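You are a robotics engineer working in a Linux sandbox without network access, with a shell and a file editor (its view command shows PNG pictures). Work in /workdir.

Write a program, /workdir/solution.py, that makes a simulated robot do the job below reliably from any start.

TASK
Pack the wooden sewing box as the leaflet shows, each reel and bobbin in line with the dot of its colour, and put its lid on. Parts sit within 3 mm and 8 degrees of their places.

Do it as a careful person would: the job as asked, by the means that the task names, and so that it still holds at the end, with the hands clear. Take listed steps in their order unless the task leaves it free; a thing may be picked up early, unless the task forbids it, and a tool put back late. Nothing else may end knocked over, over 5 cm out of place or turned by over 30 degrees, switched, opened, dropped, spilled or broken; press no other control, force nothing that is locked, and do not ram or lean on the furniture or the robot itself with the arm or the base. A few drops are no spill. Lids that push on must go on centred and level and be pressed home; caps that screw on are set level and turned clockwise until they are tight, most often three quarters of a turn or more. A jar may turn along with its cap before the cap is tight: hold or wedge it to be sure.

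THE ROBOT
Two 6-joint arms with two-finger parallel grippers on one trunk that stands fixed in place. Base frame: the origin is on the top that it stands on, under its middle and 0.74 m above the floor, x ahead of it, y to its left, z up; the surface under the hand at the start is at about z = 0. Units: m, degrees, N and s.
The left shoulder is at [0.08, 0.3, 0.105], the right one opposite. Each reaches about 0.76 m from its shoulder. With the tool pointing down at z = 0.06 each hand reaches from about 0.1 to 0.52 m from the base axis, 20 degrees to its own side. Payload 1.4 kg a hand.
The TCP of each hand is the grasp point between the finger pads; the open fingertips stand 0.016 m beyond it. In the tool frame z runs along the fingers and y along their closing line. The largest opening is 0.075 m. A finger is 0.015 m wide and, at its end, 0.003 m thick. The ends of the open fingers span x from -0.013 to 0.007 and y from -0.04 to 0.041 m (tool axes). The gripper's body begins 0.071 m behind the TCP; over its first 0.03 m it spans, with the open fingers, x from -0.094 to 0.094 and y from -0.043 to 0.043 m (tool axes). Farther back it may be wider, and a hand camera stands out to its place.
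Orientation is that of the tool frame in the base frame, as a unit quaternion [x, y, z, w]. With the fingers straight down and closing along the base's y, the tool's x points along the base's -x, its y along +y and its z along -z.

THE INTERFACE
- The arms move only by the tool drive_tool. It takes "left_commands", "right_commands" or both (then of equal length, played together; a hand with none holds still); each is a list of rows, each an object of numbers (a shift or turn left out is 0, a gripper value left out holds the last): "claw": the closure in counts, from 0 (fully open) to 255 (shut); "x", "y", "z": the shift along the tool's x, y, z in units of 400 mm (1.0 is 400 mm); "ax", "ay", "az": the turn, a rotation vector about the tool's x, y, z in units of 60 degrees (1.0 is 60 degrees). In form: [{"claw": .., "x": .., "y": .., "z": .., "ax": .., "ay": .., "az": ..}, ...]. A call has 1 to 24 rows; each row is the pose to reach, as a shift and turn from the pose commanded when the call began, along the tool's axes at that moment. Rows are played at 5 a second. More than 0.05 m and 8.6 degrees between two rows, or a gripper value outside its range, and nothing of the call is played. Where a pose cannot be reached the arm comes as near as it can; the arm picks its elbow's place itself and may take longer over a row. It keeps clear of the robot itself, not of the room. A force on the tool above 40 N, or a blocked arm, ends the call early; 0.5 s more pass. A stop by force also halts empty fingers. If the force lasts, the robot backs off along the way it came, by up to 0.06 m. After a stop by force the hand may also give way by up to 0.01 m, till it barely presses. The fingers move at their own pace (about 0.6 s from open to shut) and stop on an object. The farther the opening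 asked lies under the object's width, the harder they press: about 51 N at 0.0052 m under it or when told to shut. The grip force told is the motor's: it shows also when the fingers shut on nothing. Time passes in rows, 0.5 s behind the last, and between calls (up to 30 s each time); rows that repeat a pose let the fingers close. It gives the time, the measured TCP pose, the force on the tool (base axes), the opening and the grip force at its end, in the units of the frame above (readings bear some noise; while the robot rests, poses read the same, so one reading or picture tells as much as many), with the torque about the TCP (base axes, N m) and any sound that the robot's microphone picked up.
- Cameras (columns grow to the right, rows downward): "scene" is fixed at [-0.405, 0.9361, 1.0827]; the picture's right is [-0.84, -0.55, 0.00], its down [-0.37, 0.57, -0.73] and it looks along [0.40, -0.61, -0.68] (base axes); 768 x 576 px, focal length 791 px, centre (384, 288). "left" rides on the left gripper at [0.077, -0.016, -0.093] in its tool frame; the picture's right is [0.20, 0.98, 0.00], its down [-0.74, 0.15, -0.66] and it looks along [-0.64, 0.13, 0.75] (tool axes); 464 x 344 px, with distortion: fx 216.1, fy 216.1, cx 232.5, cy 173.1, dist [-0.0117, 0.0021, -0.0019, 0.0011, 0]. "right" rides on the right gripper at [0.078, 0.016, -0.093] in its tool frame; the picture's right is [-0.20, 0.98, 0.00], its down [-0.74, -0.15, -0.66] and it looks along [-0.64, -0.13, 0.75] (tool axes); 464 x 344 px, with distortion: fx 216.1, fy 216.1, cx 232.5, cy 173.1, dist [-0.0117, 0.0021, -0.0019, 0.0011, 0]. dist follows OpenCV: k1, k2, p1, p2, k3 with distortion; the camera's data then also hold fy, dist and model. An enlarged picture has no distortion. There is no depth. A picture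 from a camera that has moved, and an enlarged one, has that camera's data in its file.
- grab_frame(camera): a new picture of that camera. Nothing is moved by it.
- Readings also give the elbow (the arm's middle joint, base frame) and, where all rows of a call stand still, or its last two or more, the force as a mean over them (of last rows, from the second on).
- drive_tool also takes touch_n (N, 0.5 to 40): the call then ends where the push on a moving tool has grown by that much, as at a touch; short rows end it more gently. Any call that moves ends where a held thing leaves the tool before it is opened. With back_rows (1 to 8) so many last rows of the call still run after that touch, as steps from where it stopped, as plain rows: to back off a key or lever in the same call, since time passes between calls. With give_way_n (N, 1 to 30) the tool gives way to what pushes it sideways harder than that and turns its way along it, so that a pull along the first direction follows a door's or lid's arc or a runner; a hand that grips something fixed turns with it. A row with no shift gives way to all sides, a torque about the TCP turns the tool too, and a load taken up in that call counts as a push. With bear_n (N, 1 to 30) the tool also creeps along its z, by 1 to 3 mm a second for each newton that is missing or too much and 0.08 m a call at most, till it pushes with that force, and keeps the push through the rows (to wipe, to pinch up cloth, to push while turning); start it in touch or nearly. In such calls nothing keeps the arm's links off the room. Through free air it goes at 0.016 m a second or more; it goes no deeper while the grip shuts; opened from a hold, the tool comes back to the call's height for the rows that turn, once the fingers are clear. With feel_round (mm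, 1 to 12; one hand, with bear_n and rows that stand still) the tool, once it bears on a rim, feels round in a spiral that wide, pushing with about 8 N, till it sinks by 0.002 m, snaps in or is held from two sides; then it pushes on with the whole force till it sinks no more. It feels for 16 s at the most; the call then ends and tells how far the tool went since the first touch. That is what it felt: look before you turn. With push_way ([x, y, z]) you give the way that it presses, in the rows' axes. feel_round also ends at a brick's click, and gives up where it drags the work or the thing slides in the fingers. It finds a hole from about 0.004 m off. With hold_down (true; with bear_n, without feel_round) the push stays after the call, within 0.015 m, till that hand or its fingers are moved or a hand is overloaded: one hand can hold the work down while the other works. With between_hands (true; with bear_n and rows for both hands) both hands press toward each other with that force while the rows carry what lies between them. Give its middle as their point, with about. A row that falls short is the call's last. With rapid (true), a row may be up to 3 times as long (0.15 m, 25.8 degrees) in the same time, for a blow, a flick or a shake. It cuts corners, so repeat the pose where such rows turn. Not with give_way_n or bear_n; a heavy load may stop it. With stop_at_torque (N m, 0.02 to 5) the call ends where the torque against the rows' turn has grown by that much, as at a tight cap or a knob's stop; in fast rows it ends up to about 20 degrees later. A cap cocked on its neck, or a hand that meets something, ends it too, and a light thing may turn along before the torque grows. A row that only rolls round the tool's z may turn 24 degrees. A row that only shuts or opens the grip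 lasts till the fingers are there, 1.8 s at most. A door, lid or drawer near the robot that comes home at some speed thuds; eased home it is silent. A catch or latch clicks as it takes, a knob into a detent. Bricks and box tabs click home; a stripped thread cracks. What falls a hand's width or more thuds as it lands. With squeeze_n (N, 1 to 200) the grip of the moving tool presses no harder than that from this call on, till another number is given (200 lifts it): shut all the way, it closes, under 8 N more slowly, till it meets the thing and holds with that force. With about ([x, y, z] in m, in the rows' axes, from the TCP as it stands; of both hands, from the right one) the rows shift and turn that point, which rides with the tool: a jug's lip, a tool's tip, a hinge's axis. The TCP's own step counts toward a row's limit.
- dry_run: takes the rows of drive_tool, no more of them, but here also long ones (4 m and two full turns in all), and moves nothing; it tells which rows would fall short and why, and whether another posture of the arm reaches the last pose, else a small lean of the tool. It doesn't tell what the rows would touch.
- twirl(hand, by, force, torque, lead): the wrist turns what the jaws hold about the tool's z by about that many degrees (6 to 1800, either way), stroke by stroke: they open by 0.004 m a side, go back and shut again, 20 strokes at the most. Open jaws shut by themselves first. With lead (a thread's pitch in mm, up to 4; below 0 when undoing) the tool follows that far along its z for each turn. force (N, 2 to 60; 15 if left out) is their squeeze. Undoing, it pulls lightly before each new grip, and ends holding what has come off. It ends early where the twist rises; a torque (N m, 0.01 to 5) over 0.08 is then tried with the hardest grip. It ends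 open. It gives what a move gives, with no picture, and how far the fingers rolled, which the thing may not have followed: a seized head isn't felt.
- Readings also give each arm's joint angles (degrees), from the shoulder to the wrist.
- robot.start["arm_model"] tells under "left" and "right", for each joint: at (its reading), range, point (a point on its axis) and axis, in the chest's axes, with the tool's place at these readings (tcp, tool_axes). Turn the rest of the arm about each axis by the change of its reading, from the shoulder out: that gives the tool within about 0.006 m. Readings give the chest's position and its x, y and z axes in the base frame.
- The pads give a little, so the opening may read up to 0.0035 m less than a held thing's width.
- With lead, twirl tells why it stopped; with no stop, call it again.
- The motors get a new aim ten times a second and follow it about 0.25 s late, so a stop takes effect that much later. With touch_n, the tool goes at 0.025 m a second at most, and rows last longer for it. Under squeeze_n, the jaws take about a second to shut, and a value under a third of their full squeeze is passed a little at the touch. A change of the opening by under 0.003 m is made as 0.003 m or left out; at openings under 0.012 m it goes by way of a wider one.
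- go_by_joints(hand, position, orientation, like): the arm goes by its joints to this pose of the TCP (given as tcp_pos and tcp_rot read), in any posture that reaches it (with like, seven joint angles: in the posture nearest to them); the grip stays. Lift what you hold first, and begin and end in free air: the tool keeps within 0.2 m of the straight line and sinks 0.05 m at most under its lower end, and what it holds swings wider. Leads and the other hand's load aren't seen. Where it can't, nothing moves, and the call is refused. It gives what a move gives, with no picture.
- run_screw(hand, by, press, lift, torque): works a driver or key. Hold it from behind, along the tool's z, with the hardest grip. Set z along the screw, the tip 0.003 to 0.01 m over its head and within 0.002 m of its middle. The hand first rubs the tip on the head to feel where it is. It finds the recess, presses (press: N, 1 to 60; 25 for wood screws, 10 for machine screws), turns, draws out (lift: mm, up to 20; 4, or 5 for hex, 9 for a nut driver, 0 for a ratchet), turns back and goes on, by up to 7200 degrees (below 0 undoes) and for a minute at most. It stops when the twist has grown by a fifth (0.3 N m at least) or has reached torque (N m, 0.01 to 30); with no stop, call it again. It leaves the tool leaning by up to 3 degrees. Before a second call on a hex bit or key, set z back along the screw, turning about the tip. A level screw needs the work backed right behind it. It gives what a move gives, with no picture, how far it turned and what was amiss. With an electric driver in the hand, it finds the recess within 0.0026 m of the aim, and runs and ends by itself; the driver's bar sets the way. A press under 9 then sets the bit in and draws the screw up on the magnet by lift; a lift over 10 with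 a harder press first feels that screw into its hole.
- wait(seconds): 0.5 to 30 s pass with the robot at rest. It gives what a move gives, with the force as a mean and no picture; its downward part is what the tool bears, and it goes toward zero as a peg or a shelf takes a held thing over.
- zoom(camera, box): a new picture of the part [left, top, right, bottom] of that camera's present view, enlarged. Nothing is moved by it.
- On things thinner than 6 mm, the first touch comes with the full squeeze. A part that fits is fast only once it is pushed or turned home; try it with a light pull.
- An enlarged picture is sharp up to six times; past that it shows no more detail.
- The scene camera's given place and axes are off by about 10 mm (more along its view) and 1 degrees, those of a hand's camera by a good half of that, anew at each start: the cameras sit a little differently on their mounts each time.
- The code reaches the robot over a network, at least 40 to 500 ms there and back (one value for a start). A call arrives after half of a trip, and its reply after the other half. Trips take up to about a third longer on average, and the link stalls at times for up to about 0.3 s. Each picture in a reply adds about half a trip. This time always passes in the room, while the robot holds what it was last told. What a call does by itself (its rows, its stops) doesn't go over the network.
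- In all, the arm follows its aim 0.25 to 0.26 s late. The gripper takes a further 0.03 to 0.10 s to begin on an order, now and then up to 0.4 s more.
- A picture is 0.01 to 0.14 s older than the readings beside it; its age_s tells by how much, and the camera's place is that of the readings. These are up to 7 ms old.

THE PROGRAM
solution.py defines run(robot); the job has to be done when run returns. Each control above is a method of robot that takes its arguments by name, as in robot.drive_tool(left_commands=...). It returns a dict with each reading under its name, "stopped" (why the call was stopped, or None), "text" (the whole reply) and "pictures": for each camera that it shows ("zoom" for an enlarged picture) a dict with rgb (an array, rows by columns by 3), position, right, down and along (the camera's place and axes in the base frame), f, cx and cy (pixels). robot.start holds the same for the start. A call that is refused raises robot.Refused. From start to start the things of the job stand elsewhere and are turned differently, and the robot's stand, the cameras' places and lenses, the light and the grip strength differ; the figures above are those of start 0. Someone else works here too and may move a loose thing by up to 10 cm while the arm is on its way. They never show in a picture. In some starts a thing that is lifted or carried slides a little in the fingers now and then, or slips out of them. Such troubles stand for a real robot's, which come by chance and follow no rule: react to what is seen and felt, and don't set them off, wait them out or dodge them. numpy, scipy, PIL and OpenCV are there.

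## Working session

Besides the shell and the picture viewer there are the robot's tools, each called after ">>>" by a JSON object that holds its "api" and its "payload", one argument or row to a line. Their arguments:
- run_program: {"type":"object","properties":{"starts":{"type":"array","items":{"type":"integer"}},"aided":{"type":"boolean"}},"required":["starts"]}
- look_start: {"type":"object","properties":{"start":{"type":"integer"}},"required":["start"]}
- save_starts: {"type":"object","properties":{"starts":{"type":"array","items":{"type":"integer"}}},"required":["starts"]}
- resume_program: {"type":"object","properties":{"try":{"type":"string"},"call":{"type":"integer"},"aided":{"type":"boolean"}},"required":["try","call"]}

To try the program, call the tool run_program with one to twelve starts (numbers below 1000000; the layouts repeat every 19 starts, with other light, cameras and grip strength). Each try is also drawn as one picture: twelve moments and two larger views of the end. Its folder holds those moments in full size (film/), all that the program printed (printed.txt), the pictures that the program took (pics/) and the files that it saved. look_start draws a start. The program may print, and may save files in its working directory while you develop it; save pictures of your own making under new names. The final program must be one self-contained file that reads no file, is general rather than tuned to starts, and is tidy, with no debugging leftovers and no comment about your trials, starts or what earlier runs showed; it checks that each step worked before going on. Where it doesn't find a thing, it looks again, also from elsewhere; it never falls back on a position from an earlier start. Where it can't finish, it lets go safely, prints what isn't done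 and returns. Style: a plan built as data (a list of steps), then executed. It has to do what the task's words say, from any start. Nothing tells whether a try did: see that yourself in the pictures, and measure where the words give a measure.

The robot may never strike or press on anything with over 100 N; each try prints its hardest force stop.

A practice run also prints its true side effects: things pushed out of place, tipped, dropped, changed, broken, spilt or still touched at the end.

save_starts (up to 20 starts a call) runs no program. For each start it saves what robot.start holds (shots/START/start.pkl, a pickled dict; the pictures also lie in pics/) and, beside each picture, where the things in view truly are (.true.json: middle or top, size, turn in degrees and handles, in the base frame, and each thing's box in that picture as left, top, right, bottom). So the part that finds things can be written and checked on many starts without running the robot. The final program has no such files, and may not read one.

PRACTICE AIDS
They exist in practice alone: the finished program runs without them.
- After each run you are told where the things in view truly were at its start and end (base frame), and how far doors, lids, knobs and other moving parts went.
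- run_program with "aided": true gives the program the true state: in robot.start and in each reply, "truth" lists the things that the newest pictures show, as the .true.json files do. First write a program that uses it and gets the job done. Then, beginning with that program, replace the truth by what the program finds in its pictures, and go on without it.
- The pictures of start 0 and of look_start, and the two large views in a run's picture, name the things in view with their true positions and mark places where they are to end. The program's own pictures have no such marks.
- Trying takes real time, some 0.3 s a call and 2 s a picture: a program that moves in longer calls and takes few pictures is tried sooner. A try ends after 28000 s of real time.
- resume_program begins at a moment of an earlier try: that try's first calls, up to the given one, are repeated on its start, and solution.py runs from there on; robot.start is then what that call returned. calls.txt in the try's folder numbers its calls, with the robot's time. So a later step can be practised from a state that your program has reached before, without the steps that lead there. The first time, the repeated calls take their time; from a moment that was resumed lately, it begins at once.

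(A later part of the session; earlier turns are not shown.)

```bash
cd /workdir; cat mod/geometry.py mod/shapes.py
```

```text
import contextlib
import dataclasses
import functools
import itertools

import cv2
import numpy as np
from scipy.linalg import block_diag
from scipy.optimize import linear_sum_assignment
from scipy.spatial import ConvexHull
from scipy.spatial.transform import Rotation

# ---------------------------------------------------------------- geometry

MM, DEG = 0.001, np.pi / 180
X, Y, Z = range(3)


def turn(axis, angle):
    """Poses turned about one axis; like shift, inv and apply it takes whole arrays."""
    T, i, j = np.tile(np.eye(4), (*np.shape(angle), 1, 1)), (axis + 1) % 3, (axis + 2) % 3
    T[..., i, i] = T[..., j, j] = np.cos(angle)
    T[..., j, i], T[..., i, j] = np.sin(angle), -np.sin(angle)
    return T


def shift(x=0.0, y=0.0, z=0.0):
    T = np.tile(np.eye(4), (*np.broadcast(x, y, z).shape, 1, 1))
    T[..., X, 3], T[..., Y, 3], T[..., Z, 3] = x, y, z
    return T


def pose(rotation, position):
    T = shift(*np.transpose(position))
    T[..., :3, :3] = rotation.as_matrix()
    return T


def inv(T):
    return np.linalg.inv(T)


def apply(T, points):
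    points = np.asarray(points)
    return points @ np.swapaxes(T[..., :3, :3], -1, -2) + (T[..., None, :3, 3] if points.ndim > 1 else T[..., :3, 3])


def dot(a, b):
    return np.einsum('...i,...i', a, b)


def length(v):
    return np.sqrt(dot(v, v))


def unit(v):
    return v / (length(v)[..., None] + 1e-12)


def angle_between(a, b):
    return np.arccos(np.clip(dot(a, b), -1, 1))


def twist(d, pivot):
    """The motion that shifts by d[:3] and turns by the rotation vector d[3:] about pivot."""
    return pose(Rotation.from_rotvec(d[..., 3:]), d[..., :3] + pivot) @ shift(*np.negative(pivot))


def untwist(T, pivot):
    return np.concatenate([apply(T, pivot) - pivot, Rotation.from_matrix(T[..., :3, :3]).as_rotvec()], -1)


def spread(mm, degrees):
    """The covariance of a twist."""
    return np.diag(np.r_[np.broadcast_to(mm, 3) * MM, np.broadcast_to(degrees, 3) * DEG] ** 2)


# ---------------------------------------------------------------- the arms' build

SIDE = {'left': 1, 'right': -1}
SHOULDER = {hand: np.array([0.06, 0.3 * side, 0.105]) for hand, side in SIDE.items()}
LOWEST, HIGHEST = np.array([[-148, -88, 2, -88, -88, -118], [148, 118, 175, 88, 88, 118]]) * DEG
UPPER_ARM, FOREARM, FOREARM_RISE, WRIST = 0.264, 0.245, 0.06, 0.074
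FLANGE = shift(0.1663, 0, -0.044) @ turn(Y, 90 * DEG)
LINKS = ((np.eye(4), Z), (shift(0.02), Y), (shift(z=UPPER_ARM) @ turn(Y, -90 * DEG), Y),
         (shift(FOREARM, 0, FOREARM_RISE), Y), (shift(WRIST), Z), (np.eye(4), X))
# Balls that enclose an arm: link, x, y, z, radius (mm). Link 6 is the tool.
BALLS = np.array([(0, 0, 0, -70, 48), (0, 12, 0, -10, 55), *((1, 0, 0, z, 40) for z in range(50, 240, 30)), (1, 0, 0, 264, 62),
                  (2, 10, 0, 45, 64), (2, 55, 0, 55, 58), *((2, x, 0, 60, 38) for x in range(95, 220, 30)), (2, 245, 0, 60, 52),
                  (3, 35, 0, 40, 48), (3, 74, 0, 60, 46), (4, 10, 0, 0, 42), (5, 55, 0, 0, 42), (6, -44, 0, -80, 55),
                  *((6, x, y, -68, 32) for x in (-72, -38, -4) for y in (-45, 45)), (6, -10, 27, -20, 38), (6, -10, -27, -20, 38),
                  (6, 20, 0, -118, 28), (6, 52, 0, -110, 26), (6, 83, 0, -100, 34)])
POLE = np.array([(-0.365 * (z - 0.1), 0, z, 0.024) for z in np.arange(0.16, 0.66, 0.02)])


def link_poses(hand, q):
    poses, T = [], shift(*SHOULDER[hand])
    for i, (offset, axis) in enumerate(LINKS):
        T = T @ offset @ turn(axis, q[..., i])
        poses.append(T)
    return np.stack([*poses, T @ FLANGE], -3)


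def forward(hand, q):
    return link_poses(hand, q)[..., -1, :, :]


def arm_balls(hand, q):
    T = link_poses(hand, q)[..., BALLS[:, 0], :3, :]
    centres = (T[..., :3] @ (BALLS[:, 1:4, None] * MM))[..., 0] + T[..., 3]
    return np.concatenate([centres, np.broadcast_to(BALLS[:, 4:] * MM, (*centres.shape[:-1], 1))], -1)


def inverse(hand, T):
    """The joint angles for tool poses; out of reach, the elbow's angle lies beyond its range."""
    T = shift(*-SHOULDER[hand]) @ T @ inv(FLANGE)
    base = np.arctan2(T[..., Y, 3], T[..., X, 3])
    T = turn(Z, -base) @ T
    pitch = np.arctan2(-T[..., Z, X], T[..., X, X])
    out, up = T[..., X, 3] - 0.02 - WRIST * np.cos(pitch), T[..., Z, 3] + WRIST * np.sin(pitch)
    fore = np.hypot(FOREARM, FOREARM_RISE)
    cosine = (out ** 2 + up ** 2 - UPPER_ARM ** 2 - fore ** 2) / (2 * UPPER_ARM * fore)
    bend = np.arccos(np.clip(cosine, -1, 1))
    shoulder = np.arctan2(out, up) - np.arctan2(fore * np.sin(bend), UPPER_ARM + fore * np.cos(bend))
    elbow = bend + np.arctan2(FOREARM_RISE, FOREARM)
    return np.stack([base, shoulder, np.where(cosine < 1, elbow, -1.0), pitch - shoulder - elbow + np.pi / 2,
                     np.arcsin(np.clip(T[..., Y, X], -1, 1)), np.arctan2(-T[..., Y, Z], T[..., Y, Y])], -1)


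def joint_room(q):
    """How far the joints are from their stops, and the elbow from being stretched."""
    return np.minimum(np.minimum(q - LOWEST, HIGHEST - q).min(-1), (q[..., 2] - 28 * DEG) / 2)
from geometry import *

# ---------------------------------------------------------------- shapes

PAINT = dict(wall=(165, 110, 70), beech=(228, 195, 145), felt=(52, 70, 70), table=(195, 195, 195), board=(150, 110, 80),
             lid=(195, 135, 85), white=(235, 235, 235), black=(50, 50, 55), red=(200, 55, 55), blue=(65, 105, 205),
             yellow=(225, 190, 50), pink=(240, 155, 200), green=(65, 140, 85), purple=(125, 70, 190), brass=(215, 145, 30),
             gold=(235, 190, 80), chalk=(150, 190, 245), steel=(200, 190, 185), grip=(55, 55, 58), bore=(70, 55, 40),
             plate=(85, 85, 92), foot=(140, 140, 142), paper=(240, 240, 240), ink=(110, 65, 35))
PAINTS, RGB = list(PAINT), np.array(list(PAINT.values()), float)
THREADS = ('white', 'black', 'red', 'blue', 'yellow')


class Shape:
    """A rigid thing made of blocks (x0, x1, y0, y1, z0, z1, paint), upright rounds (x, y, z0, z1, r0, r1, bore, paint)
    and wedges (four corners, the four corners that they are joined to, paint), all in mm."""

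    def __init__(self, blocks=(), rounds=(), wedges=(), pitch=2.0):
        self.blocks = np.sort(np.array([b[:6] for b in blocks], float).reshape(-1, 3, 2)) * MM
        self.rounds = np.array([r[:7] for r in rounds], float).reshape(-1, 7) * MM
        self.paints = np.array([PAINTS.index(s[-1]) for s in (*blocks, *rounds, *wedges)])
        self.hulls, planes, lines, circles, flanks = [], [], [], [], []
        for b in self.blocks:
            corners = np.array(list(itertools.product(*b)))
            self.hulls.append(corners)
            lines += [(corners[i], corners[i | bit]) for i in range(8) for bit in (1, 2, 4) if not i & bit]
        for x, y, z0, z1, r0, r1, bore in self.rounds:
            a = np.arange(16) * np.pi / 8
            self.hulls.append(np.vstack([np.c_[x + r * np.cos(a), y + r * np.sin(a), z + 0 * a] for z, r in ((z0, r0), (z1, r1))]))
            circles += [(x, y, round(z, 3 if z1 - z0 < 0.3 * MM else 6), r) for z, r in ((z0, r0), (z1, r1), (z0, bore), (z1, bore)) if r > 0]
            n = round((z1 - z0) / MM / pitch * 1.5)
            flanks += [(x, y, z0 + t * (z1 - z0), r0 + t * (r1 - r0), (r1 - r0) / (z1 - z0)) for t in (np.arange(n) + 0.5) / max(n, 1)]
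        for a, b, _ in wedges:
            a, b = np.array(a) * MM, np.array(b) * MM
            self.hulls.append(np.vstack([a, b]))
            planes.append(np.resize(ConvexHull(self.hulls[-1]).equations, (12, 4)))
            lines += [*zip(a, b), *zip(a, np.roll(a, 1, 0))]
        points, ways = [], []
        for p, q in lines:
            n = int(np.clip(length(q - p) / MM / pitch + 0.4, 1, 60))
            points.append(p + (q - p) * (np.arange(n)[:, None] + 0.5) / n)
            ways.append(np.tile(unit(q - p), (n, 1)))
        for x, y, z, r in sorted(set(circles)):
            a = np.linspace(0, 2 * np.pi, max(10, round(2 * np.pi * r / MM / pitch)), endpoint=False)
            points.append(np.c_[x + r * np.cos(a), y + r * np.sin(a), z + 0 * a])
            ways.append(np.c_[-np.sin(a), np.cos(a), 0 * a])
        self.points, self.ways, self.flanks = np.vstack(points), np.vstack(ways), np.array(flanks).reshape(-1, 5)
        self.wedges, self.middles = np.array(planes), np.array([hull.mean(0) for hull in self.hulls])
        self.reaches = np.array([length(hull - hull.mean(0)).max() for hull in self.hulls])
        self.lo, self.hi = self.points.min(0), self.points.max(0)
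        self.centre = (self.lo + self.hi) / 2
        self.radius = length(np.vstack(self.hulls) - self.centre).max()
        self.corners = np.array(list(itertools.product(*zip(self.lo, self.hi))))

    def edges(self, eye):
        """Points on the creases and on the outline as seen from eye, and the edges' directions there."""
        x, y, z, r, slope = self.flanks.T
        half = np.arccos(np.clip((r + slope * (eye[Z] - z)) / (np.hypot(eye[X] - x, eye[Y] - y) + 1e-9), -1, 1))
        points, ways = [self.points], [self.ways]
        for a in np.arctan2(eye[Y] - y, eye[X] - x) + np.array([half, -half]):
            points.append(np.c_[x + r * np.cos(a), y + r * np.sin(a), z])
            ways.append(unit(np.c_[slope * np.cos(a), slope * np.sin(a), np.ones(len(a))]))
        return np.vstack(points), np.vstack(ways)

    def hit(self, eye, rays):
        """Wherever rays meet the shape, the farthest first: which ray, how far, the normal and the paint."""
        o = eye - self.middles
        piece, ray = np.nonzero((o @ rays.T) ** 2 > (dot(o, o) - self.reaches ** 2)[:, None])
        rays, first, found = np.where(np.abs(rays) < 1e-9, 1e-9, rays), 0, [(ray[:0], np.zeros(0), np.zeros((0, 3)), ray[:0])]
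        for pieces, faces in ((self.blocks, block_faces), (self.rounds, round_faces), (self.wedges, wedge_faces)):
            some = slice(*np.searchsorted(piece, (first, first + len(pieces))))
            if some.stop > some.start:
                for t, met, normal, inner in faces(pieces[piece[some] - first], eye, rays[ray[some]]):
                    k = np.flatnonzero(met & (t > 0))
                    found.append((ray[some][k], t[k], normal(k), np.where(inner, PAINTS.index('bore'), self.paints[piece[some][k]])))
            first += len(pieces)
        ray, t, normal, paint = map(np.concatenate, zip(*found))
        order = np.argsort(-t)
        return ray[order], t[order], normal[order], paint[order]


def block_faces(blocks, eye, rays):
    t0, t1 = ((blocks[..., k] - eye).T / rays.T for k in (0, 1))
    near, far = np.minimum(t0, t1), np.maximum(t0, t1)
    t = np.maximum(np.maximum(near[X], near[Y]), near[Z])
    yield t, (t < far[X]) & (t < far[Y]) & (t < far[Z]), lambda k: -np.sign(rays[k]) * (near[:, k] == t[k]).T, False


def round_faces(rounds, eye, rays):
    x, y, z0, z1, r0, r1, bore = rounds.T
    (u, v, w), x, y, z, half = rays.T, eye[X] - x, eye[Y] - y, eye[Z] - (z0 + z1) / 2, (z1 - z0) / 2
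    t = (np.copysign(half, z) - z) / w
    rho = np.hypot(x + t * u, y + t * v)
    yield t, (rho >= bore) & (rho < np.where(z > 0, r1, r0)), lambda k: np.sign(z[k, None]) * (0, 0, 1), False
    cone = (r1 - r0) / (z1 - z0)
    for r, slope, root in (((r0 + r1) / 2 + cone * z, cone, -1), (bore, 0 * cone, 1)):
        a, b = u * u + v * v - (slope * w) ** 2, u * x + v * y - r * slope * w
        square = b * b - a * (x * x + y * y - r * r)
        t = (root * np.sqrt(np.abs(square)) - b) / (a + 1e-18)
        px, py = x + t * u, y + t * v
        yield (t, (square > 0) & (np.abs(z + t * w) < half),
               lambda k: unit(np.stack([-root * px[k], -root * py[k], -slope[k] * np.hypot(px[k], py[k])], 1)), root > 0 and bore.max() < 7.6 * MM)


def wedge_faces(planes, eye, rays):
    slope = dot(planes[..., :3], rays[:, None]) + 1e-12
    t = -(planes[..., :3] @ eye + planes[..., 3]) / slope
    near = np.where(slope < 0, t, 0).max(1)
    yield near, near < np.where(slope < 0, np.inf, t).min(1), lambda k: np.zeros((len(k), 3)), False


class Body:
    def __init__(self, shape, T):
        self.shape, self.T = shape, T

    @property
    def centre(self):
        return self.T[:3, :3] @ self.shape.centre + self.T[:3, 3]

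    @property
    def corners(self):
        return apply(self.T, self.shape.corners)


def cast(eye, rays, bodies):
    """What each ray meets first: the distance, which body, its paint and the colour that it should show."""
    n = len(rays)
    depth, who, paint, light = np.full(n, 9.0), np.full(n, -1), np.full(n, PAINTS.index('foot')), np.ones(n)
    o, radii = eye - np.array([body.centre for body in bodies]), np.array([body.shape.radius for body in bodies])
    within = (o @ rays.T) ** 2 > (dot(o, o) - radii ** 2)[:, None]
    for i in np.flatnonzero(within.any(1)):
        j, T = np.flatnonzero(within[i]), bodies[i].T
        ray, t, normal, coat = bodies[i].shape.hit((eye - T[:3, 3]) @ T[:3, :3], rays[j] @ T[:3, :3])
        near = t < depth[j[ray]]
        j = j[ray[near]]
        depth[j], who[j], paint[j], light[j] = t[near], i, coat[near], 0.5 + 0.5 * np.maximum(normal[near] @ T[Z, :3], -0.3)
    return depth, who, paint, RGB[paint] * light[:, None]


def buried(points, bodies, slack=2 * MM):
    """The share of some points that lie well inside other bodies."""
    inside = np.zeros(len(points), bool)
    for body in bodies:
        P, (x, y, z0, z1, r0, r1, _) = apply(inv(body.T), points)[:, None], body.shape.rounds.T
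        inside |= ((P > body.shape.blocks[..., 0] + slack) & (P < body.shape.blocks[..., 1] - slack)).all(2).any(1)
        inside |= ((np.hypot(P[..., X] - x, P[..., Y] - y) < np.minimum(r0, r1) - slack) & (P[..., Z] > z0 + slack) & (P[..., Z] < z1 - slack)).any(1)
    return inside.mean()


def frame(x, y, z0, z1, inner, outer, paint):
    """Four walls round a rectangle; inner and outer are half sizes."""
    return [block for s in (-1, 1) for block in (
        (x - outer[0], x + outer[0], y + s * inner[1], y + s * outer[1], z0, z1, paint),
        (x + s * inner[0], x + s * outer[0], y - inner[1], y + inner[1], z0, z1, paint))]


def lathe(*rounds):
    return Shape(rounds=[(0, 0, *r) for r in rounds], pitch=1.2)


QUARTERS = list(itertools.product((-1, 1), repeat=2))
FLOOR, SHELF, RIM = 8.6, 32.1, 68
COLUMNS, DOT_ROW = [-108 + 37 * i for i in range(5)], -41


@functools.cache
def box_shape(dots=()):
    blocks = [*frame(0, 0, 0, RIM, (130.2, 87.1), (138, 95), 'wall'), (-130.2, 130.2, -87.1, 87.1, 1, FLOOR, 'felt'),
              (-130.2, 56, -87.1, -36.2, FLOOR, SHELF, 'beech'), *frame(100, -62, FLOOR, 22, (20.7, 4.7), (23.9, 7.9), 'beech'),
              *((64 + 3.25 * s, 64 + 6.7 * s, 82.3 * t, 87.1 * t, FLOOR, 54.7, 'wall') for s, t in QUARTERS)]
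    rounds = [(-34, -2, FLOOR, 14.25, 27.7, 27.7, 24.6, 'beech'), (100, 52, FLOOR, 16.2, 23.7, 23.7, 20.55, 'beech'),
              (100, -26, FLOOR, 24.2, 11.6, 11.6, 8.45, 'beech'), (100, 6, FLOOR, 26.6, 8.5, 8.5, 0, 'beech'),
              (100, 6, 26.6, 35.5, 5.7, 5.7, 0, 'beech'), (100, 6, 35.5, 38.6, 5.7, 2.8, 0, 'beech')]
    for x in COLUMNS:
        rounds += [(x, 50, FLOOR, 33, 3.3, 3.3, 0, 'beech'), (x, 50, 33, 34.7, 3.3, 1.9, 0, 'beech'),
                   (x, -56, SHELF, 40.3, 2.55, 2.55, 0, 'beech'), (x, -56, 40.3, 41.3, 2.55, 1.3, 0, 'beech')]
    return Shape(blocks, rounds + [(x, DOT_ROW, SHELF, SHELF + 0.2, 4.4, 4.4, 0, dot) for x, dot in zip(COLUMNS, dots)])


TRAY = [(-139.9, 139.9, -119.8, 119.8, 0, 6, 'board'), *((135.4 * s, 139.9 * s, -119.8, 119.8, 6, 9.6, 'board') for s in (-1, 1))]
LID_BOARD = Shape(TRAY)
BOARD = Shape([*TRAY, *frame(9.9, 93.1, 6, 19.7, (4.7, 20.8), (8, 23.9), 'beech'),
               *((122 + 3.2 * s, 122 + 9 * s, 54.2 * t, 65.8 * t, 6, 19.5, 'beech') for s, t in QUARTERS)],
              [(9.9, 31.1, 6, 18, 11.9, 11.9, 8.8, 'beech'),
               *((x, y, 6, 11.5, 2.1, 2.1, 0, 'beech') for x, y in ((-110, 31), (-110, -31), (-110, -93), (-50, 31), (-50, -93)))])
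LEAFLET = Shape([*((x, x + 27, -210, 210, -2, 0, 'paper') for x in range(0, 297, 27)), (14, 81, -186, -86, 0, 0.2, 'ink')], pitch=4)
TABLE = Body(Shape([(-55, 800, -900, 1200, -30, 0, 'table')], pitch=100), np.eye(4))
STAND = Body(Shape([(24.6, 94.8, 200.7 * s, 400 * s, 0, 2, 'plate') for s in (-1, 1)], [(0, 0, 0, 44, 50, 50, 0, 'foot')]), np.eye(4))
POSTS = Body(Shape(rounds=[(0, 0, 44, 68, 43, 43, 0, 'grip'), (0, 0, 68, 108, 34, 30, 0, 'grip'), (-10, 0, 108, 175, 26, 26, 0, 'grip'),
                           *((60, 300 * s, 2, 140, 42, 42, 0, 'grip') for s in (-1, 1))]), np.eye(4))

# A finger's sections along the tool's z: z, back, front, thickness (mm).
FINGER = np.array([(16, -5.2, 4.6, 1.1), (13.4, -8.5, 7.1, 2.1), (-6.7, -24.2, 7, 5.3), (-20, -31.6, 7.8, 8.8),
                   (-42, -45.1, 9, 17.3), (-53, -60, 10, 22.5), (-61, -88, 11, 27.5), (-72, -88, 11, 27.5)])
PALM = Shape([(-94, 8, -43, 43, -95, -70, 'grip')], pitch=20)


@functools.cache
def finger_shape(side, sections=len(FINGER)):
    rings = [[(back, 0, z), (front, 0, z), (front, side * thick, z), (back + 0.3 * thick, 0.7 * side * thick, z)]
             for z, back, front, thick in FINGER[:sections]]
    return Shape(wedges=[(a, b, 'grip') for a, b in zip(rings, rings[1:])], pitch=1.0)


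def fingers(tool, opening, sections=len(FINGER)):
    return [Body(finger_shape(side, sections), tool @ shift(y=side * opening / 2)) for side in (-1, 1)]


def reel_shape(thread):
    return lathe((0, 1, 14.4, 15, 3.9, 'beech'), (1, 3, 15, 15, 3.9, 'beech'), (3, 41, 14.25, 14.25, 3.9, thread), (41, 43, 15, 15, 3.9, 'beech'),
                 (43, 44, 15, 14.4, 3.9, 'beech'), (44, 44.1, 12.5, 12.5, 4.5, thread), (-0.1, 0, 12.5, 12.5, 4.5, thread))


def bobbin_shape(thread):
    return lathe((0, 0.9, 10.27, 10.27, 3.1, thread), (0.9, 11, 9.5, 9.5, 3.1, thread), (11, 11.9, 10.27, 10.27, 3.1, thread))


DOME = [(23.5 + 18 * np.sin(a), 19.3 * np.cos(a)) for a in np.linspace(0, 88, 9) * DEG]
CUSHION = lathe((0, 1, 19.2, 20, 0, 'beech'), (1, 23.5, 20, 20, 0, 'beech'),
                *((z0, z1, r0, r1, 0, 'green') for (z0, r0), (z1, r1) in zip(DOME, DOME[1:])))
TAPE = lathe((0, 2, 22, 24, 0, 'pink'), (2, 16, 24, 24, 0, 'pink'), (16, 18, 24, 22, 0, 'pink'), (18, 18.1, 7, 7, 0, 'white'))
TUBE = lathe((0, 1, 7, 7.9, 0, 'purple'), (1, 24, 7.9, 7.9, 0, 'purple'), (24, 28, 7.9, 7.9, 0, 'steel'), (28, 51, 7.9, 7.9, 0, 'purple'),
             (51, 52, 7.9, 7, 0, 'purple'))
THIMBLE = lathe((0, 2, 9.1, 9.1, 7.5, 'brass'), (2, 4, 9.1, 8.5, 7.3, 'brass'), (4, 18, 8.5, 7.6, 6.5, 'brass'), (18, 21.1, 7.6, 6, 0, 'brass'),
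                (21.1, 22, 6, 0.1, 0, 'gold'))
CHALK = Shape([(-19.6, 19.6, -3.9, 3.9, 0, 39.8, 'chalk')], pitch=1.0)
DIVIDER = Shape([(-86.4, 86.4, -2.4, 2.4, 0, 50, 'beech')], pitch=1.5)
LID = Shape([(-129, 129, -86, 86, 0, 6, 'beech'), (-138, 138, -95, 95, 6, 12, 'lid'), (-30, 30, -8, 8, 12, 36, 'beech')])
```

```bash
cd /workdir; cat mod/vision.py
```

```text
from shapes import *

# ---------------------------------------------------------------- pictures

# What a paint may look like in any light: ramps of hue (degrees), saturation and brightness (1 is a well lit table).
ANY = (-1, -1, 9, 9)
LOOKS = dict(red=((340, 350, 369, 377), (0.12, 0.3, 9, 9), ANY), pink=((275, 300, 348, 358), (0.06, 0.16, 0.52, 0.62), (0.2, 0.3, 9, 9)),
             yellow=((37, 42, 64, 75), (0.3, 0.55, 9, 9), ANY), brass=((24, 31, 50, 58), (0.56, 0.72, 9, 9), (0.1, 0.2, 9, 9)),
             gold=((30, 37, 58, 66), (0.25, 0.5, 9, 9), ANY), blue=((210, 219, 235, 247), (0.13, 0.4, 9, 9), (0.08, 0.15, 9, 9)),
             chalk=((185, 203, 224, 234), (0.1, 0.2, 0.42, 0.55), (0.3, 0.4, 9, 9)), green=((100, 120, 150, 163), (0.15, 0.33, 9, 9), ANY),
             purple=((245, 257, 290, 305), (0.2, 0.38, 9, 9), ANY), beech=((20, 28, 44, 54), (0.12, 0.25, 0.62, 0.74), (0.15, 0.3, 9, 9)),
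             black=(None, (-1, -1, 0.2, 0.4), (-1, -1, 0.36, 0.52)), white=(None, (-1, -1, 0.16, 0.28), (0.25, 0.4, 9, 9)),
             bore=(None, ANY, (-1, -1, 0.48, 0.72)), wood=((8, 17, 42, 50), (0.12, 0.25, 9, 9), ANY))

ALIKE = dict(white=('table', 'paper', 'foot'), black=('grip', 'felt', 'plate'))


def ramp(x, limits):
    a, b, c, d = limits
    return np.clip(np.minimum((x - a) / (b - a + 1e-6), (d - x) / (d - c + 1e-6)), 0, 1)


def camera_pose(picture):
    return pose(Rotation.from_matrix(np.c_[picture['right'], picture['down'], picture['along']]), picture['position'])


def white_balance(rgb):
    """Channel gains that make the light, nearly grey parts of a picture grey."""
    pixels, gain = rgb[::4, ::4].reshape(-1, 3).astype(float), np.ones(3)
    pixels = pixels[(pixels.max(1) < 250) & (pixels.min(1) > 90)]
    for limit in (0.25, 0.12, 0.08):
        grey = pixels[np.ptp(pixels * gain, axis=1) < limit * (pixels * gain).max(1)]
        if len(grey) > 50:
            gain = np.median(grey, 0).mean() / np.median(grey, 0)
    return gain


def sample(image, uv):
    flat = np.asarray(uv, np.float32).reshape(-1, 2)
    grid = np.vstack([flat, np.zeros((256 - len(flat) % 256, 2), np.float32)]).reshape(-1, 256, 2)
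    out = cv2.remap(image, grid, None, cv2.INTER_LINEAR, borderMode=cv2.BORDER_REPLICATE)
    return out.reshape(-1, *image.shape[2:])[:len(flat)].reshape(*np.shape(uv)[:-1], *image.shape[2:])


class View:
    """A pinhole picture; T is the camera's pose (x right, y down, z along)."""

    def __init__(self, name, picture, gain):
        self.name = name
        rgb, self.f, self.c = picture['rgb'], picture['f'], np.array([picture['cx'], picture['cy']]) - 0.5
        if 'dist' in picture:
            rgb = cv2.undistort(rgb, np.array([[self.f, 0, self.c[0]], [0, picture['fy'], self.c[1]], [0, 0, 1]]), np.array(picture['dist']))
        self.rgb = cv2.GaussianBlur(np.minimum(rgb * gain, 255 * gain.min()).astype(np.float32), (0, 0), 0.6)
        self.T, self.size = camera_pose(picture), np.array(rgb.shape[1::-1])
        self.hidden, self.maps = np.zeros(rgb.shape[:2], np.uint8), {}

    @property
    def eye(self):
        return self.T[:3, 3]

    def hsv(self):
        bright = max(np.percentile(self.rgb[::6, ::6].max(2), 90), 150)
        return cv2.split(cv2.cvtColor(self.rgb / np.float32(bright), cv2.COLOR_RGB2HSV))

    def likeness(self, paint):
        """How much each pixel looks like a paint, from 0 to 1."""
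        if paint not in self.maps:
            (hue, saturation, value), (hues, saturations, values) = self.hsv, LOOKS[paint]
            self.maps[paint] = ramp(saturation, saturations) * ramp(value, values)
            if hues:
                self.maps[paint] *= ramp(np.where(hue < hues[0], hue + 360, hue), hues)
        return self.maps[paint]

    def project(self, points):
        Q = (points - self.eye) @ self.T[:3, :3]
        return Q[..., :2] / np.maximum(Q[..., 2:], MM) * self.f + self.c

    def rays(self, uv):
        return unit(np.concatenate([(uv - self.c) / self.f, np.ones((*uv.shape[:-1], 1))], -1)) @ self.T[:3, :3].T

    def pixels_per_metre(self, point):
        return self.f / max((point - self.eye) @ self.T[:3, Z], 0.02)

    def shows(self, uv, rim=3):
        u = np.clip(np.round(uv), 0, self.size - 1).astype(int)
        return ((uv > rim) & (uv < self.size - 1 - rim)).all(-1) & (self.hidden[u[..., 1], u[..., 0]] == 0)

    def hide(self, balls):
        for ball in balls[(balls[:, :3] - self.eye) @ self.T[:3, Z] > balls[:, 3]]:
            centre = np.clip(self.project(ball[:3]), -2e4, 2e4).astype(int).tolist()
            cv2.circle(self.hidden, centre, int(ball[3] * self.pixels_per_metre(ball[:3])), 1, -1)

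    def covered(self, bodies, grow):
        """The pixels that some bodies cover, grown by so many pixels."""
        mask, k = np.zeros_like(self.hidden), np.ones((2 * int(abs(grow)) + 1,) * 2)
        for hull in (apply(body.T, hull) for body in bodies for hull in body.shape.hulls):
            cv2.fillConvexPoly(mask, cv2.convexHull(np.clip(self.project(hull), -2e4, 2e4).astype(np.int32)), 1)
        return (cv2.dilate if grow > 0 else cv2.erode)(mask, k) > 0

    def rectified(self, image, area, height, step):
        """An image as seen from above, for things at one height; rows run along x, columns along y."""
        x, y = np.meshgrid(np.arange(*area[0], step), np.arange(*area[1], step), indexing='ij')
        points = np.dstack([x, y, np.full(x.shape, height)])
        uv = self.project(points)
        return sample(image, uv), self.shows(uv), points


class Edges:
    """The edges of some bodies that a view should show, with the step in colour across them."""

    def __init__(self, view, bodies, others, most=1400):
        points, ways = zip(*(body.shape.edges(apply(inv(body.T), view.eye)) for body in bodies))
        P = np.vstack([apply(body.T, p) for body, p in zip(bodies, points)])
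        ways = np.vstack([w @ body.T[:3, :3].T for body, w in zip(bodies, ways)])
        uv, far = view.project(P), length(P - view.eye)
        ways = view.project(P + 1e-4 * ways) - uv
        index = np.flatnonzero(view.shows(uv) & (length(ways) * far > 2e-5 * view.f))
        if len(index) > most:
            index = index[np.linspace(0, len(index) - 1, most).astype(int)]
        normal, far = unit(ways[index]) @ [[0, 1], [-1, 0]], far[index]
        probes = uv[index] + np.array([-1.5, -0.15, 0.15, 1.5])[:, None, None] * normal
        depth, _, _, colour = cast(view.eye, view.rays(probes).reshape(-1, 3), [*bodies, *others])
        depth, colour = depth.reshape(4, -1), colour.reshape(4, -1, 3)
        change = length(np.diff(colour, axis=0))
        good = (change[1] > 30) & (change[0] + change[2] < 0.3 * change[1]) & (np.abs(depth[1:3].min(0) - far) < 1.5 * MM + 3 * far / view.f)
        self.index, self.P, self.normal, self.step = index[good], P[index[good]], normal[good], (colour[3] - colour[0])[good]

    def response(self, view, P, reach):
        """How well each place along each edge's normal, half a pixel apart, shows the expected step."""
        uv = view.project(P)[:, None] + np.arange(-2 * reach - 2, 2 * reach + 3)[:, None] / 2 * self.normal[:, None]
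        along = (self.normal @ [[0, 1], [-1, 0]])[:, None]
        profile = sum(sample(view.rgb, uv + k * along) for k in (-1, 0, 1)) / 3
        change = profile[:, 4:] - profile[:, :-4]
        agree = np.maximum((change * unit(self.step)[:, None]).sum(2), 0)
        return agree ** 2 / (length(change) + 1e-6) * view.shows(uv[:, 2:-2], 1)

    def offsets(self, view, P, reach):
        """The offset along each normal of the best edge nearby, and a weight for it."""
        R = self.response(view, P, reach + 1)
        s, each = np.arange(R.shape[1]) / 2 - reach - 1, np.arange(len(R))
        peak = np.pad((R[:, 1:-1] >= R[:, :-2]) & (R[:, 1:-1] > R[:, 2:]), ((0, 0), (1, 1)))
        k = np.clip((peak * R * np.exp(-0.5 * (s / reach) ** 2)).argmax(1), 1, len(s) - 2)
        a, b, c = (R[each, k + i] for i in (-1, 0, 1))
        return s[k] + np.clip(0.25 * (a - c) / (a - 2 * b + c - 1e-6), -0.25, 0.25), peak[each, k] * np.clip((b - 5) / 35, 0, 1)

    def jacobian(self, view, P, pivot):
        """Pixels along each normal for a shift and a turn about pivot."""
        Q = (P - view.eye) @ view.T[:3, :3]
        g = np.c_[self.normal, -(self.normal * Q[:, :2]).sum(1) / Q[:, Z]] * (view.f / Q[:, 2:]) @ view.T[:3, :3].T
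        return np.c_[g, np.cross(P - pivot, g)]


def best_twist(score, cov, first, later, stages):
    """A random search, ever narrower, for the twist with the best score(twists, stage) under a Gaussian prior."""
    rng, root, best = np.random.default_rng(0), np.linalg.cholesky(cov + 1e-14 * np.eye(6)), np.zeros((1, 6))
    for stage in range(stages):
        n, width = (later, 0.65 * 0.62 ** stage) if stage else (first, 1.1)
        tried = np.vstack([best, best[rng.integers(len(best), size=n)] + width * rng.standard_normal((n, 6))])
        merit = score(tried @ root.T, stage) - 0.002 * (tried ** 2).sum(1)
        best = tried[np.argsort(-merit)[:max(3, later // 16 >> stage)]]
    return root @ best[0]


class Fit:
    """Moves bodies, all as one, onto their edges in a view, under a Gaussian prior cov on a twist about pivot.
    info and pull are what the picture tells of that twist; score is the share of the edges that it shows."""

    def __init__(self, view, bodies, others, pivot, cov):
        d, prior = np.zeros(6), np.linalg.inv(cov + 1e-14 * np.eye(6))
        self.motion, self.cov, self.score, self.count, edges, rest = np.eye(4), cov, 0.0, 0, None, None
        for reaches in ((), (3, 2), (2, 1.5)):
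            M = twist(d, pivot)
            if not reaches or length(view.project(apply(M, rest)) - view.project(edges.P)).max() > 2.5:
                edges = Edges(view, [Body(b.shape, M @ b.T) for b in bodies], others)
                rest = apply(inv(M), edges.P)
            if len(rest) < 12:
                return
            if not reaches:
                d = self.search(view, edges, pivot, cov)
            for reach in reaches:
                P = apply(twist(d, pivot), rest)
                miss, weight = edges.offsets(view, P, int(np.ceil(reach)))
                J, step = edges.jacobian(view, P, pivot + d[:3]), np.zeros(6)
                for _ in range(4):
                    w = weight / (1 + ((miss - J @ step) / (0.3 * reach)) ** 2) ** 2 / 0.6 ** 2
                    self.info = J.T @ (J * w[:, None])
                    step = np.linalg.solve(self.info + prior, J.T @ (w * miss) - prior @ d)
                d = untwist(twist(step, pivot + d[:3]) @ twist(d, pivot), pivot)
        self.motion, self.cov, self.pull = twist(d, pivot), np.linalg.inv(self.info + prior), (self.info + prior) @ d
        self.score, self.count = float(np.mean((weight > 0.1) & (np.abs(miss - J @ step) < 1))), len(miss)

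    @staticmethod
    def search(view, edges, pivot, cov):
        pick = np.unique(np.linspace(0, len(edges.P) - 1, 350).astype(int))
        J = edges.jacobian(view, edges.P, pivot)[pick].astype(np.float32)
        wide = np.sqrt(np.percentile(np.einsum('ij,jk,ik->i', J, cov, J), 90))
        reach = int(np.clip(3 * wide, 4, 70))
        R = edges.response(view, edges.P, reach)[pick]
        R = (R / (R + 0.25 * length(edges.step[pick])[:, None])).astype(np.float32)

        def score(twists, stage):
            blur = max(0.8, min(wide / 2.5, 8) * 0.65 ** stage)
            table = np.pad(cv2.GaussianBlur(R, (int(8 * blur) * 2 + 1, 1), 2 * blur) * max(1, blur ** 0.7), ((0, 0), (1, 1)))
            k = np.clip(twists.astype(np.float32) @ J.T * 2 + (2 * reach + 1.5), 0, 4 * reach + 2).astype(np.int32)
            return table.ravel()[k + np.arange(len(J)) * table.shape[1]].mean(1)

        return best_twist(score, cov, int(np.clip(300 * wide, 400, 4000)), int(np.clip(100 * wide, 150, 700)), 7 if wide > 3 else 4)


class Patch:
    """Points on a body, with the paints that they should show, and points round it that should not show its colour.
    seen is the share of the body that nothing hides."""

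    def __init__(self, view, body, others, colour):
        n, reach = 27, 1.3 * body.shape.radius * view.pixels_per_metre(body.centre)
        uv = view.project(body.centre) + np.dstack(np.meshgrid(*[np.linspace(-reach, reach, n)] * 2)).reshape(-1, 2)
        rays, far = view.rays(uv), length(body.centre - view.eye)
        depth, who, paint, _ = cast(view.eye, rays, [body])
        behind, _, backdrop, _ = cast(view.eye, rays, others)
        on, shown = who == 0, view.shows(uv, 1)
        near = cv2.dilate(on.reshape(n, n).astype(np.uint8), cv2.getStructuringElement(cv2.MORPH_ELLIPSE, (5, 5))).ravel() > 0
        inside = on & shown & (depth < behind + 4 * MM)
        alike = np.isin(backdrop, [PAINTS.index(p) for p in (colour, *ALIKE.get(colour, ()))])
        around = near & ~on & shown & (behind > far - body.shape.radius) & ~alike
        self.view, self.body, self.seen = view, body, inside.sum() / max(on.sum(), 1)
        points, telling = view.eye + rays * np.where(on, depth, far)[:, None], np.where(alike & (paint == PAINTS.index(colour)), 0.03, 1.0)
        groups = [(PAINTS[p], inside & (paint == p)) for p in np.unique(paint[inside]) if PAINTS[p] in LOOKS]
        weights = np.array([np.sqrt(telling[group].sum()) * (1.6 if name == 'bore' else 1) for name, group in groups])
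        self.groups = [(name, points[group], w / max(weights.sum(), 6)) for (name, group), w in zip(groups, weights)]
        if around.any():
            self.groups.append((colour, points[around], -0.8 * around.sum() / (near & ~on).sum()))

    def score(self, twists, stage=None):
        M, total = twist(twists, self.body.centre), np.zeros(len(twists))
        for paint, P, weight in self.groups:
            total += weight * sample(self.view.likeness(paint), self.view.project(apply(M, P[::1 + len(P) // 60]))).mean(1)
        return total

    def search(self, cov, stages=4):
        d = best_twist(self.score, cov, 60 * stages, 25 * stages, stages)
        return twist(d, self.body.centre) @ self.body.T, self.score(d[None])[0]


class Sighting:
    """Where a view shows a body near a guessed pose: first by its colours, then by its edges."""

    def __init__(self, view, body, others, colour, cov):
        rough = Body(body.shape, Patch(view, body, others, colour).search(cov)[0])
        fit = Fit(view, [rough], others, rough.centre, cov * 0.5)
        self.T, self.cov, self.score = fit.motion @ rough.T, fit.cov, fit.score
        patch = Patch(view, Body(body.shape, self.T), others, colour)
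        self.seen, self.match = patch.seen, patch.score(np.zeros((1, 6)))[0]
        self.quality = (self.match + self.score) / 2 * min(1, 0.4 + 1.2 * self.seen)


def blobs(view, colour, radius, height, area, known, wooden, most):
    """Places where a patch of a colour, about so wide and so high, is not explained by the known bodies.
    Off the wooden bodies, white only tells by its shadows and its bore."""
    image = view.likeness(colour).copy()
    if colour == 'white':
        fine, value = max(0.8, 0.8 * MM * view.pixels_per_metre(np.r_[np.mean(area, 1), 0])), np.log(view.hsv[2] + 0.1)
        detail = np.abs(cv2.GaussianBlur(value, (0, 0), fine) - cv2.GaussianBlur(value, (0, 0), 2.5 * fine))
        image = np.where(view.covered(wooden, -2), image, np.clip(detail / 0.04 - 0.2, 0, 1) * ~view.covered([*wooden, *known], 3 * fine))
    image[view.covered(known, 1)] = 0
    step = 1.5 * MM
    image, shown, points = view.rectified(image, area, height, step)
    image = cv2.GaussianBlur(image * shown, (0, 0), 0.6 * radius / step) - cv2.GaussianBlur(image * shown, (0, 0), 1.6 * radius / step)
    peaks = (image > 0.08) & shown & (image >= cv2.dilate(image, np.ones((int(1.5 * radius / step) * 2 + 1,) * 2)))
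    return points[peaks][np.argsort(-image[peaks])[:most]]


def rectangles(view, half, height, area, most):
    """The likeliest poses of a wooden rectangle with these half sides that lies level at this height."""
    step = 2.5 * MM
    blur = max(0.5, 0.4 * step * view.pixels_per_metre(np.r_[np.mean(area, 1), 0]))
    image, shown, points = view.rectified(cv2.GaussianBlur(np.dstack([view.rgb, view.likeness('wood')]), (0, 0), blur), area, height, step)
    wood = cv2.dilate(image[..., 3], np.ones((3, 3))) * cv2.erode(shown.astype(np.uint8), np.ones((3, 3)))
    gradient = np.stack([cv2.Sobel(np.log(image[..., :3] + 20), -1, *order) / 8 for order in ((0, 1), (1, 0))], -1)
    gradient = np.take_along_axis(gradient, length(gradient).argmax(2)[..., None, None], 2)[:, :, 0]
    gradient = (gradient * (wood / (length(gradient) + 0.04))[..., None]).astype(np.float32)
    n, middle, found = int(np.hypot(*shown.shape)), np.array(shown.shape) / 2, []
    a, b = np.round(np.array(half) / step).astype(int)
    for yaw in np.arange(0, 180, 2.5) * DEG:
        R = turn(Z, yaw)[:2, :2]
        back = np.c_[R, middle - R @ (n / 2, n / 2)]
        along, across = np.moveaxis(np.abs(cv2.warpAffine(gradient, back[::-1][:, [1, 0, 2]], (n, n), flags=cv2.WARP_INVERSE_MAP | cv2.INTER_LINEAR)
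                                           @ R.astype(np.float32)), 2, 0)
        ends, sides = cv2.blur(np.maximum(along - 2 * across, 0), (2 * b + 1, 2)), cv2.blur(np.maximum(across - 2 * along, 0), (2, 2 * a + 1))
        total = sum(np.roll(np.sqrt(np.abs(line) + 0.02), k * s, axis) for line, k, axis in ((ends, a, 0), (sides, b, 1)) for s in (-1, 1))
        for _ in range(3):
            i, j = np.unravel_index(total.argmax(), total.shape)
            found.append((total[i, j], points[0, 0, :2] + back @ (i - 0.5, j - 0.5, 1) * step, yaw))
            total[max(i - 6, 0):i + 7, max(j - 6, 0):j + 7] = 0
    kept = []
    for _, place, yaw in sorted(found, key=lambda f: -f[0]):
        if all(length(place - p) > 0.015 or abs(np.sin(yaw - w)) > 0.12 for p, w in kept):
            kept.append((place, yaw))
    return [shift(*place) @ turn(Z, yaw) for place, yaw in kept[:most]]
```

```bash
cd /workdir; cat mod/belief.py mod/arm.py
```

```text
from vision import *

# ---------------------------------------------------------------- where the cameras and hands truly are


def read_pose(reply, hand):
    return pose(Rotation.from_quat(reply[hand + '_tcp_rot']), reply[hand + '_tcp_pos'])


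class Belief:
    """A Kalman filter over what the readings leave open: the cameras' mounts, the arms' bases, their joints' zeros and
    play, and the places of the box and the board, which serve as landmarks. Joint angles are always those of the motors."""

    PLAY, MEMORY = 0.25 * DEG, 25 * DEG

    def __init__(self, start):
        priors = {'scene': spread(13, 1.1), 'box': spread(0, 0), 'board': spread(0, 0)}
        self.origin, self.q = {'scene': camera_pose(start['pictures']['scene'])}, {}
        for hand in SIDE:
            self.origin[hand] = inv(read_pose(start, hand)) @ camera_pose(start['pictures'][hand])
            self.q[hand] = inverse(hand, read_pose(start, hand))
            priors |= {hand: spread((5, 5, 8), 0.6), (hand, 'base'): spread(3, 0.15), (hand, 'zeros'): np.eye(6) * (1.7 * DEG) ** 2,
                       (hand, 'play'): np.eye(6) * self.PLAY ** 2}
        self.slot = {name: slice(6 * i, 6 * i + 6) for i, name in enumerate(priors)}
        self.x, self.P = np.zeros(6 * len(priors)), block_diag(*priors.values())

    def state(self, name, x=None):
        return (self.x if x is None else x)[..., self.slot[name]]

    def place(self, name, x=None):
        """The pose of a landmark or of the scene camera, or that of a hand's camera on its tool."""
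        return self.origin[name] @ twist(self.state(name, x), np.zeros(3))

    def base(self, hand, x=None):
        return twist(self.state((hand, 'base'), x), SHOULDER[hand])

    def offsets(self, hand, x=None):
        return self.state((hand, 'zeros'), x) + self.state((hand, 'play'), x)

    def tool(self, hand, q=None, x=None):
        return self.base(hand, x) @ forward(hand, (self.q[hand] if q is None else q) + self.offsets(hand, x))

    def joints(self, hand, T):
        return inverse(hand, inv(self.base(hand)) @ T) - self.offsets(hand)

    def balls(self, hand, q=None):
        return arm_balls(hand, (self.q[hand] if q is None else q) + self.offsets(hand))

    def camera(self, name, x=None):
        return self.tool(name, x=x) @ self.place(name, x) if name in SIDE else self.place(name, x)

    def loosen(self, name, cov, keep=1.0):
        s = self.slot[name]
        self.x[s] *= keep
        self.P[s] *= keep
        self.P[:, s] *= keep
        self.P[s, s] += cov

    def moved(self, hand, q, shaken=0.0):
        keep = np.exp(-length(q - self.q[hand]) / self.MEMORY - shaken)
        self.loosen((hand, 'play'), np.eye(6) * (1 - keep ** 2) * self.PLAY ** 2, keep)
        self.q[hand] = q

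    def put(self, name, T, cov):
        self.origin[name] = T
        self.loosen(name, cov, 0.0)

    def doubt(self, view, place, pivot):
        """How a thing at place(x) would seem to move in a view for a change of the state, and the covariance of that."""
        tried = self.x + 1e-5 * np.eye(len(self.x))
        H = untwist(self.camera(view.name) @ inv(self.camera(view.name, tried)) @ place(tried) @ inv(place(self.x)), pivot).T / 1e-5
        return H, H @ self.P @ H.T

    def learn(self, view, place, bodies, others, least=0.45):
        """Fits bodies that ride on place(x) in a view and, if enough of their edges show, takes that in."""
        view.T, pivot = self.camera(view.name), np.mean([body.centre for body in bodies], 0)
        H, S = self.doubt(view, place, pivot)
        S = S + spread(0.15, 0.06)
        fit = Fit(view, bodies, others, pivot, S)
        if fit.score >= least and fit.count >= 40:
            K = self.P @ H.T @ inv(np.eye(6) + fit.info @ S)
            self.x = self.x + K @ fit.pull
            self.P -= K @ fit.info @ H @ self.P
            self.P = (self.P + self.P.T) / 2
            view.T = self.camera(view.name)
        return fit
from belief import *

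# ---------------------------------------------------------------- driving an arm

WIDE = 0.075


class Trouble(Exception):
    """A move or a look did not turn out as planned."""


def strides(hand, waypoints, pace=1.0):
    """Joint angles along a path through waypoints, so far apart that each makes one row, easing in and out."""
    fine = np.vstack([waypoints[0], *(np.linspace(a, b, 41)[1:] for a, b in zip(waypoints, waypoints[1:]))])
    T = forward(hand, fine)
    steps = untwist(inv(T[:-1]) @ T[1:], np.zeros(3))
    rows = np.r_[0, np.cumsum(np.maximum(length(steps[:, :3]) / 0.045, length(steps[:, 3:]) / (8 * DEG)) / pace + 1e-9)]
    n = int(np.ceil(rows[-1] + 0.9))
    share = np.cumsum(np.r_[0.7, np.ones(max(n - 2, 0)), 0.4][-n:])
    return np.array([np.interp(share / share[-1] * rows[-1], rows, column) for column in fine.T]).T


class Arm:
    """One arm. aim holds the joint angles last commanded, which the soft joints trail."""

    def __init__(self, robot, hand, belief):
        self.robot, self.hand, self.belief = robot, hand, belief
        self.note(robot.start)
        self.aim = self.q

    @property
    def q(self):
        return self.belief.q[self.hand]

    @property
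    def tool(self):
        return self.belief.tool(self.hand)

    def note(self, reply):
        self.belief.moved(self.hand, inverse(self.hand, read_pose(reply, self.hand)))
        self.opening, self.force = reply[self.hand + '_opening'], np.array(reply[self.hand + '_contact_force'])

    def play(self, path, opening=None, **options):
        """Drives through joint angles, a row for each, and tells why the robot stopped early, if it did."""
        claw = {} if opening is None else {'claw': float(np.clip(255 * (1 - opening / WIDE), 0, 255))}
        for rows in np.array_split(np.array(path), (len(path) + 23) // 24):
            steps = untwist(inv(forward(self.hand, self.aim)) @ forward(self.hand, rows), np.zeros(3)) / np.repeat([0.4, 60 * DEG], 3)
            commands = [dict(zip(('x', 'y', 'z', 'ax', 'ay', 'az'), step.tolist()), **claw) for step in steps]
            reply = self.robot.drive_tool(**{self.hand + '_commands': commands}, **options)
            self.note(reply)
            lost = reply['stopped'] or 'bear_n' in options or 'out of reach' in reply['text']
            self.aim, self.text = self.q if lost else rows[-1], reply['text']
            if reply['stopped']:
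                return reply['stopped']

    def follow(self, waypoints, opening=None, pace=1.0):
        if np.abs(self.aim - self.q).max() > 1.5 * DEG:
            self.aim = self.q
        stopped = self.play(strides(self.hand, [self.aim, *waypoints], pace), opening)
        if stopped:
            raise Trouble(f'the {self.hand} arm was stopped: {stopped}')

    def line(self, T, step, start=None):
        """Joint angles along a straight line of the tool, about step apart."""
        start = self.tool if start is None else start
        d = untwist(T @ inv(start), start[:3, 3])
        n = int(max(length(d[:3]) / step, length(d[3:]) / (5 * DEG))) + 1
        path = self.belief.joints(self.hand, twist(d * np.arange(1, n + 1)[:, None] / n, start[:3, 3]) @ start)
        if joint_room(path).min() < -1.5 * DEG:
            raise Trouble(f'the {self.hand} arm cannot reach')
        return path

    def grip(self, opening, **options):
        self.play([self.aim], opening, **options)
```

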